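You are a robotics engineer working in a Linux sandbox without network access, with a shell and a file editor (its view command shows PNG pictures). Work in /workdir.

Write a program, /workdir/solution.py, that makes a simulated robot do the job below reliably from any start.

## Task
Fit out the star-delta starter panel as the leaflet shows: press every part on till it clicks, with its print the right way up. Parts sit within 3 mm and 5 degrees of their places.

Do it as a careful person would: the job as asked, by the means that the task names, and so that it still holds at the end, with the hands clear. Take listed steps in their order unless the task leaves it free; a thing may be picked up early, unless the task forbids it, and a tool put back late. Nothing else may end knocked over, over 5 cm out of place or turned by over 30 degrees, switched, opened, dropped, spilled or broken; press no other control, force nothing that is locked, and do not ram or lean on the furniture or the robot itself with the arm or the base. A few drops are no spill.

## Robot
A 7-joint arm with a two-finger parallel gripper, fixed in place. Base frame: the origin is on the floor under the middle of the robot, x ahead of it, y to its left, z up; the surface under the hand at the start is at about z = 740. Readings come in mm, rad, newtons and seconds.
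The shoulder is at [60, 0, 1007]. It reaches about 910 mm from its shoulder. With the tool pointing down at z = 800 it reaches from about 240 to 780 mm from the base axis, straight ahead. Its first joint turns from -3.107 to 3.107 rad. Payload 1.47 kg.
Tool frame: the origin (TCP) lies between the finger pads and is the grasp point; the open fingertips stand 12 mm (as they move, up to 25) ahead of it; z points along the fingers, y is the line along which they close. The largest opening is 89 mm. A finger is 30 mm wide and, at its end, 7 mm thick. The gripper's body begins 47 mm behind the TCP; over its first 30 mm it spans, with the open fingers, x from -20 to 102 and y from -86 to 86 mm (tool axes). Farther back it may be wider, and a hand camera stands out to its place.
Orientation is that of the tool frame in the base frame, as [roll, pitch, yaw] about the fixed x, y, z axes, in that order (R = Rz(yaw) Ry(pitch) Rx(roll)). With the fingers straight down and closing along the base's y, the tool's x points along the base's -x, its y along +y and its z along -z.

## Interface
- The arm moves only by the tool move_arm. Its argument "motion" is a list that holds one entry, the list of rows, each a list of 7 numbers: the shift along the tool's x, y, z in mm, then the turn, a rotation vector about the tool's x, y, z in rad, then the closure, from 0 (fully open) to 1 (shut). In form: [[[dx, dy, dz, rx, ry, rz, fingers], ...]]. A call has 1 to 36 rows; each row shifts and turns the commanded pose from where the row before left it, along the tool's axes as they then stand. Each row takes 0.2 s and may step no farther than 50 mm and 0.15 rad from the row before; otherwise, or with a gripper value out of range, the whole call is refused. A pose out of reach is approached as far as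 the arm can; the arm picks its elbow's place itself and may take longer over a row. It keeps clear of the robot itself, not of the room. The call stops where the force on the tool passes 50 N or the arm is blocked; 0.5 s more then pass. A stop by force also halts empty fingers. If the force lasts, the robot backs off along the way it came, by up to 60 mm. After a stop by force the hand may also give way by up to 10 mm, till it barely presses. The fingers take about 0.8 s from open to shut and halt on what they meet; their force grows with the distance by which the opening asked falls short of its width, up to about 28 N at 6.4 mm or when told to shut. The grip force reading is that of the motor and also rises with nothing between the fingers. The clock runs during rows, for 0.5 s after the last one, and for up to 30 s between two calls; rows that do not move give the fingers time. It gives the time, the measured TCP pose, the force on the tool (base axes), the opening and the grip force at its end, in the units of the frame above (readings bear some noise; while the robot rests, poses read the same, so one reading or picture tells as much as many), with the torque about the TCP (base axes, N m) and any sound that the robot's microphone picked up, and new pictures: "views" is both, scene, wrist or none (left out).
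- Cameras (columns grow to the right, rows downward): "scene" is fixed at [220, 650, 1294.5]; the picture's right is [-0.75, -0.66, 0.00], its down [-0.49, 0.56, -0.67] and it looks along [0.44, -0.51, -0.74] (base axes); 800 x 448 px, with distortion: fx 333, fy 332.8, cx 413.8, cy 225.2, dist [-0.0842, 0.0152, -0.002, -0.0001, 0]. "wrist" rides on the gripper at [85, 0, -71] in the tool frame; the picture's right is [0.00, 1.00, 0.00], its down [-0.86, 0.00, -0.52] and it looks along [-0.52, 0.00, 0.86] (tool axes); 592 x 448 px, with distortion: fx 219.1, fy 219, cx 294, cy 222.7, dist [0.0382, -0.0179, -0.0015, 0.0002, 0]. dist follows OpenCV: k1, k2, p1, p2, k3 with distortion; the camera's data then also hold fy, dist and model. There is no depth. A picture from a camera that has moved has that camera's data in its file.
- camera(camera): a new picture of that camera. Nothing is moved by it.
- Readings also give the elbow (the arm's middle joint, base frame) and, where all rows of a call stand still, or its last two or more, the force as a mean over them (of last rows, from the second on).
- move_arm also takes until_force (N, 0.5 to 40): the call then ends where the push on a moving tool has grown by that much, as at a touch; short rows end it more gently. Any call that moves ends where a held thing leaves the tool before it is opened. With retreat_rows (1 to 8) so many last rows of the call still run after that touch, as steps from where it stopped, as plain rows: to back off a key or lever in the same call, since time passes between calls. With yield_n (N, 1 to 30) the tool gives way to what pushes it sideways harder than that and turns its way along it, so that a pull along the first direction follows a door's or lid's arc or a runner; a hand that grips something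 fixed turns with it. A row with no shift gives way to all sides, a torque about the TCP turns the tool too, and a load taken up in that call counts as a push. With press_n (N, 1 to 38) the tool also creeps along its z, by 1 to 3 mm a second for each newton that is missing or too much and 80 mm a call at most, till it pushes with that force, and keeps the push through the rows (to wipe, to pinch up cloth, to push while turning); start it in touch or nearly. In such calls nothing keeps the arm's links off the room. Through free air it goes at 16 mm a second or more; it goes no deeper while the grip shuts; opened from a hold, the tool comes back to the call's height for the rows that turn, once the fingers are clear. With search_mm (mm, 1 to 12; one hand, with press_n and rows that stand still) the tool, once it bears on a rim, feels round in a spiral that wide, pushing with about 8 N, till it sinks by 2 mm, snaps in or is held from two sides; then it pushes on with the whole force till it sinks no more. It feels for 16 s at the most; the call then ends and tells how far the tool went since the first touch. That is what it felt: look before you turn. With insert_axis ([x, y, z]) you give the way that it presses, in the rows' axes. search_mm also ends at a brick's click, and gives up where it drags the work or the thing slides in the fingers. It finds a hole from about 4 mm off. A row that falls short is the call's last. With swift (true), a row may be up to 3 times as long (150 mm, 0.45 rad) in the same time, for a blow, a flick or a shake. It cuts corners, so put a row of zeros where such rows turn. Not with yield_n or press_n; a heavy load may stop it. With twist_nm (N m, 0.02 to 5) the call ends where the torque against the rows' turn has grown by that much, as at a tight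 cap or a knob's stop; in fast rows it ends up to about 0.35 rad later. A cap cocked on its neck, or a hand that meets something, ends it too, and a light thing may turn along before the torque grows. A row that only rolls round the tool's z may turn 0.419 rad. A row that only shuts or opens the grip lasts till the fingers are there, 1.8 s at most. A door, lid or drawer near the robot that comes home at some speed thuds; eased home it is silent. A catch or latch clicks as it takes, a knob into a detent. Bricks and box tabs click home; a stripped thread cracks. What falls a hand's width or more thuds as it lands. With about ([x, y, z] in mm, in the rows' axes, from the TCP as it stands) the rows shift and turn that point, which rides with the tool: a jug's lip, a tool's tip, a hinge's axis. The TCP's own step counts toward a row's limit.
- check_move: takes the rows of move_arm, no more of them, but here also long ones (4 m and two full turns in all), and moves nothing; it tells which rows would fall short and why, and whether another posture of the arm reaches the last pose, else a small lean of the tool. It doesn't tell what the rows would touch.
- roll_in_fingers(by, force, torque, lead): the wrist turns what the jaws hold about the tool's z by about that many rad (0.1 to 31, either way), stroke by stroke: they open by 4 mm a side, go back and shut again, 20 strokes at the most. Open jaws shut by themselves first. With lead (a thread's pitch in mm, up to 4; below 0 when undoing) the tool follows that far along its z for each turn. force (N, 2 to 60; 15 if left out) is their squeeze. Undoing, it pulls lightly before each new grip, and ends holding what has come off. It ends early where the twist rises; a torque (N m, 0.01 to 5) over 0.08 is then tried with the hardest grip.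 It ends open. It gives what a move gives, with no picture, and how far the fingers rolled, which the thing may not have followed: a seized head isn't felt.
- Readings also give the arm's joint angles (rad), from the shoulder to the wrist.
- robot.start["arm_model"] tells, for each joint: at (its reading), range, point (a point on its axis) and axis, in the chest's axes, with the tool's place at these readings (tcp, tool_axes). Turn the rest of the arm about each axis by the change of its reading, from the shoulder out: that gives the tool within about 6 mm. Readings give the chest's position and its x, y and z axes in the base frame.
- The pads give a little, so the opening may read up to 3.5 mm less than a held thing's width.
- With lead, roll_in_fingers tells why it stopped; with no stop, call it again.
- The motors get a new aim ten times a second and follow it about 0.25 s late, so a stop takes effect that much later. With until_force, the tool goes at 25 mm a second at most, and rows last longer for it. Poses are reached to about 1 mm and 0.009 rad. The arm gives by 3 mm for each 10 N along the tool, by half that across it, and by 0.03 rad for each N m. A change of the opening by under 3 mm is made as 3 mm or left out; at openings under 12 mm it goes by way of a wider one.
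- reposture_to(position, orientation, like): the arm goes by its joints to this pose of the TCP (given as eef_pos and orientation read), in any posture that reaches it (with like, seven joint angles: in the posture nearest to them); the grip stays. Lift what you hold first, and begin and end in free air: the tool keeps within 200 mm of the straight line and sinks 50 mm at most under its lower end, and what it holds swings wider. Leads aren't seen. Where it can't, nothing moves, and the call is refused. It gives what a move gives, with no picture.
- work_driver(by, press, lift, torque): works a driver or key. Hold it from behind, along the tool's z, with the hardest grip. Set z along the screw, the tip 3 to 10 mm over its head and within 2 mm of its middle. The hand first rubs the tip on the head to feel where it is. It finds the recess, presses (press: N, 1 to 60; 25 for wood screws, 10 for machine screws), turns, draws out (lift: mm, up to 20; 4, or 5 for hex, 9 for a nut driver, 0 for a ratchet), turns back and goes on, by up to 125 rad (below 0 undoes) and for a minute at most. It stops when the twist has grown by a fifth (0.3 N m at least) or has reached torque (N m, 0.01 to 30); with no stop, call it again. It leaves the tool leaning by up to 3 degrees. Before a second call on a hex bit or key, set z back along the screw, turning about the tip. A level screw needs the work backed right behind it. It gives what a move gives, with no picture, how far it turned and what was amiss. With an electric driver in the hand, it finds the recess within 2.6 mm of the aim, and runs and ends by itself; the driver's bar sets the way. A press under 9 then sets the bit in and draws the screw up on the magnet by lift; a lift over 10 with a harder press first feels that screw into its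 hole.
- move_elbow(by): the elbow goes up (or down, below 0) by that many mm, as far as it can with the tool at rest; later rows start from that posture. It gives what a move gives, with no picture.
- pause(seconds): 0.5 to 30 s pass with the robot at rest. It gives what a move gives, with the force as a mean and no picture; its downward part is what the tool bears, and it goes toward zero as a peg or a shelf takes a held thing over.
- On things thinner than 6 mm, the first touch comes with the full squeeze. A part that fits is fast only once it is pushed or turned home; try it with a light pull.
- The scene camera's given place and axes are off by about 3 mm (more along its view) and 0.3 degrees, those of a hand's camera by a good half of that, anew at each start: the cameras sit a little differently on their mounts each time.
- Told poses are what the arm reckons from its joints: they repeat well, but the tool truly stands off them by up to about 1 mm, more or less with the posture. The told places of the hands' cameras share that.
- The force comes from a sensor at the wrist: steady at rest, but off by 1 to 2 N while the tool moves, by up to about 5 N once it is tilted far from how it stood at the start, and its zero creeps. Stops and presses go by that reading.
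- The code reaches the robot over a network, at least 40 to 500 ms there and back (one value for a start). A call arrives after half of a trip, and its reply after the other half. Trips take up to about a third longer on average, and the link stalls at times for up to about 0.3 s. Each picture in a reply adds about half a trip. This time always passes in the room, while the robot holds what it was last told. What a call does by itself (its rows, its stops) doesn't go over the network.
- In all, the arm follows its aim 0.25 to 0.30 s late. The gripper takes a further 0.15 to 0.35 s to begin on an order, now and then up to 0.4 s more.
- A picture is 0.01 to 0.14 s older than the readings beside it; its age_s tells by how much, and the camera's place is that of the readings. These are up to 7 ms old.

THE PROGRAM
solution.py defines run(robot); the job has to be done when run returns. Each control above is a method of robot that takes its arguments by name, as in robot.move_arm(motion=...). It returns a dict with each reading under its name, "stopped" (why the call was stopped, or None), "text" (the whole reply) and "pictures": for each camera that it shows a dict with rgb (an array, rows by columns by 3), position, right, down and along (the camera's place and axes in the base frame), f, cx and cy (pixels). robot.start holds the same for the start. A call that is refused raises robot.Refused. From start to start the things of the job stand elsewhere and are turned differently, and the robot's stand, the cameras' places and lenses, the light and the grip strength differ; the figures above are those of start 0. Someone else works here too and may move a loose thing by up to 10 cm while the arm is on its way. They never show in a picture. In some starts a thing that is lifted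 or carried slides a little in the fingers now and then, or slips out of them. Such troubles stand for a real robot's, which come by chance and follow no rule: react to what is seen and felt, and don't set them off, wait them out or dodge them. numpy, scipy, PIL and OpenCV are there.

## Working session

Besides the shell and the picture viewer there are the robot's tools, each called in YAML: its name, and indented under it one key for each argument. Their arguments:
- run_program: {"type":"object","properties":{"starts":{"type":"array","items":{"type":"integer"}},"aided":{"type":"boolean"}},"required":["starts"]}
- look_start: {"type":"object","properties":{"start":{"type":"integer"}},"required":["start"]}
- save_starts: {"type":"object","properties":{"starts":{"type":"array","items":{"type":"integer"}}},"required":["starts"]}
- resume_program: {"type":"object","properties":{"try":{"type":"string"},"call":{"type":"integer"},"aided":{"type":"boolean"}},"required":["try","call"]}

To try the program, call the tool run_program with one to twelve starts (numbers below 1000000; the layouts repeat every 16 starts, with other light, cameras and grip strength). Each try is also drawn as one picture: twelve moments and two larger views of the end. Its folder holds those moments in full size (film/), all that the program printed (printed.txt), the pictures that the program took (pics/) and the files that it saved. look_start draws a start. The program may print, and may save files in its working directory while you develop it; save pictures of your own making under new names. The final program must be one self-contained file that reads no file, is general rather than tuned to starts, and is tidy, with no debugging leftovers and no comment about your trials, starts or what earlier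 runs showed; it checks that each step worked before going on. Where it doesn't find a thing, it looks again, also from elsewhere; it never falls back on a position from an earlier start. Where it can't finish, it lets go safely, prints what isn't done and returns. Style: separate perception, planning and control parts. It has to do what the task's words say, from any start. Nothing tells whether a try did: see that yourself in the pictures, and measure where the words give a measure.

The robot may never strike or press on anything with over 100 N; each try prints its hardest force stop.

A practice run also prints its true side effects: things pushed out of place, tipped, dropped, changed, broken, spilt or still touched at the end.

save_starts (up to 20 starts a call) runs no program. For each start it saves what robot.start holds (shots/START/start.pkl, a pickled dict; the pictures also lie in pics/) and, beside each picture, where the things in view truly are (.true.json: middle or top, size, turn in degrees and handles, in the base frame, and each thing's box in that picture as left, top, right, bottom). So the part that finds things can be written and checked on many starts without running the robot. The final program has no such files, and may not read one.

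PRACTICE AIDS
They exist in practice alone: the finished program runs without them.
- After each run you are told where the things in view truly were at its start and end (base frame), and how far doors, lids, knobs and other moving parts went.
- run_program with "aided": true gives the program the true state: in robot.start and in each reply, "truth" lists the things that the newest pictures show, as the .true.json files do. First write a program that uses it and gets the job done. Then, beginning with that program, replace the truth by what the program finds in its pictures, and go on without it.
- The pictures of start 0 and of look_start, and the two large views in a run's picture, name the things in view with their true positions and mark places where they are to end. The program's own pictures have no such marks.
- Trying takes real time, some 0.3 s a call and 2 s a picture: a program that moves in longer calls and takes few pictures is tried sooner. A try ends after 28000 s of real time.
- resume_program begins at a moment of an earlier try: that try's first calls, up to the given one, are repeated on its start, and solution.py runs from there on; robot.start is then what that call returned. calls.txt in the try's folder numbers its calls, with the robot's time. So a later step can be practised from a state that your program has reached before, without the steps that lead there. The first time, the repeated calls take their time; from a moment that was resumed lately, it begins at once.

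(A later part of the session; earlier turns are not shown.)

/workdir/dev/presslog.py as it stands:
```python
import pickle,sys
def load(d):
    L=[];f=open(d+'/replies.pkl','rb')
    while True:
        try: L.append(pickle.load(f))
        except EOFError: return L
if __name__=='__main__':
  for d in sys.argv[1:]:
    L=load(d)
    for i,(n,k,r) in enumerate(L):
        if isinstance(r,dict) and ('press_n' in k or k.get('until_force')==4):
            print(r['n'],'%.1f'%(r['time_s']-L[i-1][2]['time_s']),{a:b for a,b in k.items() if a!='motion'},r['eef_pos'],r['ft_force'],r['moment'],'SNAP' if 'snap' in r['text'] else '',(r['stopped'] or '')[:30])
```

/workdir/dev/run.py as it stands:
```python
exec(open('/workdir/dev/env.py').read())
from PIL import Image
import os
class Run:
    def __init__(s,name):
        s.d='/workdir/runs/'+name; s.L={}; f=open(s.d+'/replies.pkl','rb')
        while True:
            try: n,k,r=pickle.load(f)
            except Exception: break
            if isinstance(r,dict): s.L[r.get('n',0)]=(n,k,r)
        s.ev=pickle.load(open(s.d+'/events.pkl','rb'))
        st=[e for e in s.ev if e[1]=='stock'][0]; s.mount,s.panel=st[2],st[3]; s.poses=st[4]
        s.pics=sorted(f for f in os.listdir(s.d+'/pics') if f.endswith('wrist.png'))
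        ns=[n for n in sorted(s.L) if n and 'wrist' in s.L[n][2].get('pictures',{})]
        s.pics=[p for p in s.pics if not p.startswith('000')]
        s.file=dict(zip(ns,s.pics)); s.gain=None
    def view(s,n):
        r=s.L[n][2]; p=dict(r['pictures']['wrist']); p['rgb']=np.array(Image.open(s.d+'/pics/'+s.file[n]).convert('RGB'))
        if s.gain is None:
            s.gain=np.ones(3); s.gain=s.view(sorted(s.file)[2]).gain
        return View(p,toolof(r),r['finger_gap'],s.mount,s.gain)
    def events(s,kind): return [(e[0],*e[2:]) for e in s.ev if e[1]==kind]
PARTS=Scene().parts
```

```bash
cd /workdir && python dev/presslog.py runs/009_start0 | cut -c1-170 | head -90; cat runs/010_start0/printed.txt | cut -c1-260
```

```text
57 2.1 {'until_force': 4} [477.3, -5.3, 807.7] [0.1, 0.0, 0.2] [0.0, 0.02, 0.0]  stopped in row 7: the force on
58 1.9 {'press_n': 14} [478.0, -5.0, 807.6] [-5.0, -0.9, 13.1] [-0.07, 0.26, 0.06]  
59 1.9 {'press_n': 26} [477.7, -5.0, 806.6] [-10.9, 0.2, 24.2] [0.0, 0.34, 0.01] SNAP 
84 2.1 {'until_force': 4} [477.8, -33.9, 807.9] [-0.1, -0.1, 0.2] [0.01, 0.02, 0.0]  stopped in row 7: the force on
85 1.9 {'press_n': 14} [478.1, -34.0, 807.7] [-5.9, 0.3, 13.5] [0.1, 0.31, 0.09]  
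86 2.0 {'press_n': 26} [478.3, -34.0, 807.5] [-9.6, -0.7, 24.4] [0.14, 0.56, 0.16]  
87 1.9 {'press_n': 38} [477.8, -33.7, 806.7] [-16.2, 0.7, 37.0] [0.15, 0.7, 0.08] SNAP 
114 2.1 {'until_force': 4} [477.8, -54.8, 807.6] [-0.2, -0.2, 0.7] [-0.06, 0.02, -0.01]  stopped in row 7: the force on
115 1.9 {'press_n': 14} [478.1, -54.9, 807.3] [-4.4, -0.8, 13.2] [-0.01, 0.24, 0.04]  
116 2.0 {'press_n': 26} [477.6, -54.5, 806.7] [-11.2, 0.3, 25.1] [-0.06, 0.24, 0.04] SNAP 
158 2.1 {'until_force': 4} [477.6, -73.1, 807.9] [0.1, 0.7, 0.2] [-0.05, 0.04, -0.01]  stopped in row 7: the force on
159 1.9 {'press_n': 14} [478.1, -73.4, 807.7] [-5.3, 2.5, 13.2] [0.14, 0.29, 0.02]  
160 1.9 {'press_n': 26} [477.8, -72.9, 806.7] [-11.7, 4.7, 25.5] [0.16, 0.27, -0.03] SNAP 
189 2.1 {'until_force': 4} [477.3, 20.6, 794.4] [0.1, 0.1, 0.7] [-0.07, 0.0, 0.0]  stopped in row 7: the force on
190 1.9 {'press_n': 14} [477.6, 20.0, 793.3] [-5.1, -1.4, 14.1] [-0.1, 0.16, 0.0] SNAP 
231 1.8 {'until_force': 4} [477.7, -92.4, 796.5] [0.1, 0.3, 0.1] [-0.07, 0.01, 0.0]  stopped in row 6: the force on
232 1.9 {'press_n': 14} [478.2, -92.4, 796.5] [-3.8, 0.7, 13.0] [-0.01, 0.43, -0.01]  
233 1.9 {'press_n': 26} [478.6, -92.6, 796.4] [-8.2, 1.7, 25.9] [0.09, 0.85, 0.01]  
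234 1.9 {'press_n': 38} [479.0, -92.6, 796.0] [-12.9, 3.2, 38.4] [0.19, 1.29, -0.01]  
235 2.0 {'press_n': 38} [477.7, -92.4, 792.7] [-4.8, 2.8, 2.4] [-0.15, -0.58, -0.06] SNAP stopped in row 6: the force on
259 2.1 {'until_force': 4} [477.2, 163.5, 820.5] [0.2, 0.9, -2.2] [-0.01, -0.02, 0.01]  stopped in row 7: the force on
260 1.9 {'press_n': 14} [477.8, 163.7, 820.3] [-4.7, -0.1, 11.1] [-0.1, 0.24, -0.04]  
261 1.9 {'press_n': 26} [477.0, 163.9, 819.0] [-11.9, -2.2, 22.5] [-0.05, 0.28, 0.04] SNAP 
273 2.1 {'until_force': 4} [477.6, 110.4, 820.2] [-0.2, 0.2, 1.1] [-0.09, -0.01, 0.01]  stopped in row 7: the force on
274 1.9 {'press_n': 14} [478.0, 110.5, 820.0] [-5.2, -1.5, 13.3] [-0.14, 0.33, 0.05]  
275 1.9 {'press_n': 26} [477.5, 110.4, 818.9] [-12.1, -3.8, 23.7] [-0.18, 0.27, 0.06] SNAP 
287 2.3 {'until_force': 4} [477.7, 61.4, 794.2] [-0.2, 0.3, 0.8] [-0.06, 0.02, 0.0]  stopped in row 8: the force on
288 1.9 {'press_n': 14} [477.9, 61.3, 794.0] [-4.9, -0.7, 12.1] [-0.04, 0.2, -0.03]  
289 1.9 {'press_n': 26} [477.4, 60.7, 793.1] [-12.5, -2.8, 26.3] [-0.08, 0.37, 0.01] SNAP 
325 2.0 {'until_force': 4} [354.0, 168.9, 827.7] [-0.4, 0.3, -1.8] [-0.05, 0.0, -0.01]  stopped in row 7: the force on
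326 2.0 {'press_n': 14} [354.5, 169.4, 827.5] [-5.2, -2.0, 9.5] [-0.14, 0.2, 0.06]  
327 1.9 {'press_n': 26} [354.2, 169.9, 827.3] [-8.2, -3.5, 20.8] [-0.24, 0.6, -0.03]  
328 1.9 {'press_n': 38} [353.4, 168.6, 826.2] [-15.9, -10.1, 33.3] [0.01, 0.47, -0.02] SNAP 
355 2.3 {'until_force': 4} [353.5, 102.5, 828.2] [0.1, 0.3, -2.2] [-0.07, 0.02, -0.01]  stopped in row 8: the force on
356 1.9 {'press_n': 14} [354.1, 102.8, 827.8] [-3.8, -0.6, 9.2] [-0.16, 0.21, 0.04]  
357 2.0 {'press_n': 26} [355.0, 103.0, 827.4] [-8.3, -2.9, 24.0] [-0.25, 0.6, 0.07]  
358 1.9 {'press_n': 38} [353.4, 102.5, 826.0] [-16.4, -4.8, 36.4] [-0.31, 0.26, 0.12] SNAP 
374 2.1 {'until_force': 4} [354.2, 39.8, 827.7] [0.1, 0.4, -3.0] [-0.03, 0.03, -0.01]  stopped in row 7: the force on
375 2.0 {'press_n': 14} [354.7, 39.7, 827.3] [-5.5, -0.7, 10.3] [0.02, 0.3, 0.05]  
376 1.9 {'press_n': 26} [353.6, 39.5, 826.1] [-11.6, -1.9, 22.7] [0.15, 0.22, 0.0] SNAP 
390 2.1 {'until_force': 4} [354.0, -20.9, 818.8] [0.3, 0.4, 0.6] [-0.07, 0.02, 0.0]  stopped in row 7: the force on
391 1.9 {'press_n': 14} [354.5, -20.9, 818.6] [-4.5, 1.0, 12.7] [-0.08, 0.26, 0.08]  
392 1.9 {'press_n': 26} [353.7, -20.6, 817.4] [-10.4, 1.8, 24.2] [-0.21, 0.16, 0.1] SNAP 
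404 2.1 {'until_force': 4} [353.9, -81.1, 794.0] [0.0, 0.7, 0.4] [-0.05, 0.05, -0.01]  stopped in row 7: the force on
405 1.9 {'press_n': 14} [354.1, -81.2, 793.8] [-4.4, 1.9, 11.8] [0.02, 0.22, -0.05]  
406 1.9 {'press_n': 26} [353.7, -80.6, 792.9] [-13.2, 5.7, 29.1] [-0.09, 0.12, -0.07] SNAP 
465 1.3 {'until_force': 4} [353.8, -82.9, 817.8] [0.0, 0.5, 0.3] [-0.05, -0.02, 0.0]  stopped in row 3: the force on
466 2.0 {'press_n': 14} [354.5, -83.4, 817.4] [-2.7, 1.6, 12.6] [0.2, 0.21, 0.05]  
471 1.7 {'until_force': 4} [353.3, -97.5, 817.2] [-0.1, 0.4, 0.5] [-0.09, 0.01, -0.01]  stopped in row 5: the force on
472 1.9 {'press_n': 14} [353.8, -97.6, 817.1] [-3.1, 0.9, 14.5] [-0.02, 0.14, 0.0]  
473 1.9 {'press_n': 26} [354.0, -97.5, 817.2] [-7.7, 0.1, 25.0] [-0.01, 0.22, 0.04]  
474 1.9 {'press_n': 38} [354.1, -93.0, 808.9] [-10.3, 5.2, 35.5] [0.31, 0.29, 0.07]  
475 1.9 {'press_n': 38} [354.0, -93.3, 805.0] [-11.4, 1.8, 36.7] [0.33, 0.3, 0.09]  
534 1.6 {'until_force': 4} [477.6, 63.3, 827.6] [-0.7, 1.3, 0.0] [-0.06, 0.01, -0.01]  stopped in row 4: the force on
535 1.9 {'press_n': 14} [477.5, 63.1, 825.1] [-5.5, 1.4, 12.6] [-0.06, 0.15, 0.0]  
536 1.9 {'press_n': 26} [477.8, 63.1, 819.6] [-10.4, 0.6, 24.2] [-0.08, 0.43, 0.01] SNAP 
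574 1.9 {'until_force': 4} [353.5, 167.9, 861.0] [-0.2, 0.3, -0.3] [-0.09, -0.02, -0.02]  stopped in row 6: the force on
575 2.0 {'press_n': 14} [353.6, 168.1, 858.8] [-5.8, -2.8, 11.8] [-0.15, 0.1, 0.05]  
576 1.9 {'press_n': 26} [353.5, 167.5, 858.0] [-13.5, -7.7, 26.9] [-0.2, 0.26, 0.11] SNAP 
touch [-0.2  0.2 -8.7] [-0.    0.11  0.  ] [0.1, 0.4, 0.2] [-0.05, 0.02, -0.01] 0 520.3 stopped in row 6: the force on the tool changed by as much a []
press 8 1 [ -0.4   0.2 -11.9] [-0.06  0.35  0.01] [-2.0, -0.2, 9.1] [-0.03, 0.1, 0.0] 0 522.6  []
press 8 1 [ -0.5   0.2 -11.8] [-0.06  0.41 -0.1 ] [0.3, 0.1, 7.9] [-0.04, 0.04, 0.0] 0 524.9  []
press 14 1 [ -0.5   0.  -12.1] [0.06 0.23 0.01] [-0.7, 0.1, 14.8] [0.07, 0.05, 0.01] 0 527.2  []
press 22 2 [ -1.1   0.9 -12.8] [-0.92  0.11  0.  ] [-1.3, -0.1, 22.5] [-0.03, 0.09, -0.01] 1 529.6  []
orce: [-1.3, -0.1, 22.5]
mean force: [-2.16, 0.96, 20.91]
moment: [-0.03, 0.09, -0.01]
finger_gap: 36.1
grasp_force: 27.4
joint angles: [-0.234, 0.175, 0.01, 2.398, 0.04, 0.572, -1.829]
elbow: [159.9, -23.2, 1286.0]
joints allow a turn about the tool's z of: [5.585, -1.222]
chest position: [-0.2, 0.3, 1007.1]
chest axes: [[1.0, 0.0, 0.0004], [0.0, 1.0, -0.0001], [-0.0004, 0.0001, 1.0]]
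heard: snap
```

```bash
cd /workdir && sed -n 20,75p runs/009_start0/log.txt | cut -c1-200; cat dev/i6.py dev/i12.py
```

```text
#20 43s     move 10  [544.0, 280.3, 1039.7] F [0.2, -0.2, -0.2] g 88.9
#21 46s     move 10  [339.2, 485.5, 1040.3] F [0.1, 0.0, -0.3] g 88.9
#22 48s     repo 0  [339.6, 484.8, 1039.8] F [0.1, 0.2, -0.1] g 88.9
#23 49s     move 1  [339.8, 484.7, 1040.3] F [0.1, 0.0, 0.0] g 88.9
#24 52s     move 10  [60.1, 559.8, 1039.1] F [0.0, -0.3, -0.3] g 88.9
#25 53s     repo 0  [60.4, 559.9, 1039.8] F [0.1, -0.1, -0.3] g 88.9
#26 54s     move 1  [60.4, 559.9, 1040.0] F [0.0, -0.1, -0.3] g 88.9
#27 62s     move 28  [364.3, 120.1, 908.5] F [0.2, 0.1, -0.2] g 88.9
#28 64s     move 6  [444.7, -0.4, 908.7] F [0.1, 0.0, -0.3] g 88.9
#29 66s     repo 0  [445.5, 0.2, 910.1] F [0.2, 0.1, -0.2] g 88.9
#30 67s     move 1  [445.6, 0.2, 910.1] F [0.1, -0.1, -0.1] g 88.9
#31 74s     move 28  [365.0, -20.5, 909.1] F [0.3, 0.3, -0.1] g 88.9
#32 75s     repo 0  [365.3, -20.4, 910.2] F [0.2, 0.4, -0.1] g 88.9
#33 76s     move 1  [365.0, -19.8, 909.7] F [0.0, 0.0, -0.1] g 88.9
#34 78s     move 6  [446.0, 100.2, 910.0] F [-0.1, -0.1, -0.2] g 88.9
#34 78s STOCK mount [ 1.34  0.6   3.49 -0.09  0.13 -0.03] panel [415.67  49.65 740.02   0.02  -0.03 -90.05] lost ['auxiliary block']
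#34 78s TAKE yellow terminal block up[0. 0. 1.] w 58.0 axis 1 tilt 50 at [ 437. -163.  748.]
#35 90s     move 24  [433.7, -160.5, 852.7] F [0.2, 0.2, 0.1] g 70.0
#35 90s REVIEW yellow terminal block d[-0.3  0.1  0. ] 0.3deg
#36 92s     move 1  [434.0, -160.7, 833.0] F [-0.1, 0.2, 0.2] g 70.0
#37 95s     move 14 {'until_force': 8} [433.6, -161.0, 768.2] F [0.1, 0.3, 0.2] g 70.0
#38 97s     move 1  [433.5, -161.0, 768.4] F [0.0, 0.5, 0.4] g 58.1
#39 98s     move 2  [433.2, -160.9, 808.3] F [0.2, -0.1, -0.8] g 58.1
#39 98s SETDOWN yellow terminal block
#40 104s     move 27  [415.3, -350.8, 814.6] F [0.3, 0.2, -0.7] g 58.1
#40 104s INHAND [ 0.67  0.17 -0.04  0.01 -0.   -0.02] share 0.84
#41 106s     move 1  [415.9, -349.8, 795.8] F [0.0, -0.1, -0.4] g 58.1
#42 107s     move 5 {'until_force': 5} [415.6, -349.8, 775.9] F [0.2, -0.1, -0.5] g 58.1
#43 109s     move 8 {'until_force': 2.5} [415.7, -349.8, 770.2] F [0.4, 0.0, 0.3] g 58.1 stopped in row 6: the force on the tool changed by as much as was asked; the commanded pose now lies on the ro
#44 111s     move 1  [415.7, -349.8, 770.2] F [0.1, 0.1, 0.0] g 70.0
#45 112s     move 2  [415.9, -349.8, 829.4] F [-0.1, 0.4, -0.5] g 70.0
#45 112s TAKE yellow terminal block MOUNT w 40.0 axis 1 tilt 0 at [ 424. -331.  767.]
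#46 119s     move 30  [424.0, -331.2, 883.3] F [0.2, 0.0, 0.1] g 51.9
#46 119s REVIEW yellow terminal block d[-0.2 -0.6  0. ] 0.0deg
#47 120s     move 1  [424.1, -332.1, 863.7] F [0.1, 0.3, -0.1] g 51.9
#48 124s     move 14 {'until_force': 8} [423.9, -331.8, 798.4] F [0.0, 0.2, -0.2] g 51.9
#49 126s     move 1  [423.7, -331.7, 798.5] F [0.0, 0.3, -0.1] g 40.0
#50 127s     move 2  [423.7, -331.2, 838.4] F [0.0, 0.4, -0.8] g 40.0
#50 127s INSERT yellow terminal block
#51 133s     move 27  [477.2, -6.1, 875.7] F [-0.2, 0.1, -0.5] g 40.0
#52 135s     repo 0  [477.5, -6.3, 875.3] F [-0.2, 0.1, -0.5] g 40.0
#53 136s     move 1  [477.6, -6.3, 876.2] F [-0.2, 0.1, -0.5] g 40.0
#53 136s INHAND [ 1.37  0.11  0.06 -0.   -0.    0.  ] share 0.73
#53 136s HOST [-0.14 -0.34 -0.17  0.07  0.01  0.04]
#54 137s     move 1  [476.8, -4.9, 866.4] F [-0.1, 0.0, -0.4] g 40.0
#55 140s     move 11 {'until_force': 6} [477.3, -5.1, 824.2] F [0.1, 0.0, -0.5] g 40.0
#55 140s INHAND [ 0.47  0.15  0.08  0.01 -0.02 -0.  ] share 0.95
#55 140s HOST [-0.09 -0.35 -0.26  0.1   0.05  0.04]
#56 141s     move 3  [478.0, -4.5, 820.1] F [-0.1, 0.3, -0.7] g 40.0
#57 143s     move 8 {'until_force': 4} [477.3, -5.3, 807.7] F [0.1, 0.0, 0.2] g 40.0 stopped in row 7: the force on the tool changed by as much as was asked; the commanded pose now lies on the ro
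#58 145s     move 6 {'press_n': 14} [478.0, -5.0, 807.6] F [-5.0, -0.9, 13.1] g 40.0
#59 147s     move 6 {'press_n': 26} [477.7, -5.0, 806.6] F [-10.9, 0.2, 24.2] g 40.0 heard: snap
#59 147s PRESSED True off [0.48 0.31 0.76]
#60 149s     move 1  [477.7, -5.0, 806.6] F [0.1, 0.1, -0.3] g 51.9
#61 150s     move 3  [476.8, -4.7, 879.8] F [-0.3, 0.0, 0.0] g 51.9
#61 150s TAKE green terminal block up[0. 0. 1.] w 58.0 axis 1 tilt 50 at [ 284. -400.  748.]
exec(open('/workdir/dev/run.py').read())
R=Run(sys.argv[1]); C=toolof(R.L[0][2]); a,b=map(int,sys.argv[2:4])
for n in sorted(R.L)[1:]:
    c,k,r=R.L[n]; T=toolof(r)
    if c=='move_arm':
        for row in k['motion'][0]: C=C@pose(turn(row[3:6])[:3,:3],row[:3])
    rest=sum(1 for row in k.get('motion',[[]])[0][::-1][:6] if np.abs(row[:6]).max()<1e-6)
    if a<=n<=b: print(n,c[:4],len(k.get('motion',[[]])[0]),'rest',rest,{x:y for x,y in k.items() if x in('press_n','until_force')},(T-C)[:3,3],np.degrees(turn_vector(T@inverse(C))),r['ft_force'],(r['stopped'] or '')[:110])
    if c!='move_arm' or r['stopped'] or 'press_n' in k: C=T
exec(open('/workdir/dev/run.py').read())
for name in sys.argv[1:]:
  R=Run(name); ch=Chain(R.L[0][2])
  for n in sorted(R.L)[1:]:
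    c,k,r=R.L[n]
    if c!='move_arm':
        a=np.array(R.L[n-1][2]['joint angles']); b=np.array(r['joint angles']); T=ch.place(np.linspace(a,b,15))[0]; d=T[:,:3,3]-T[0,:3,3]
        print(n,a,b-a,'dev %.0f sink %.0f'%(np.linalg.norm(d,axis=1).max(),-d[:,2].min()),'z %.0f'%T[0,2,3],'%.1fs'%(r['time_s']-R.L[n-1][2]['time_s']))
```

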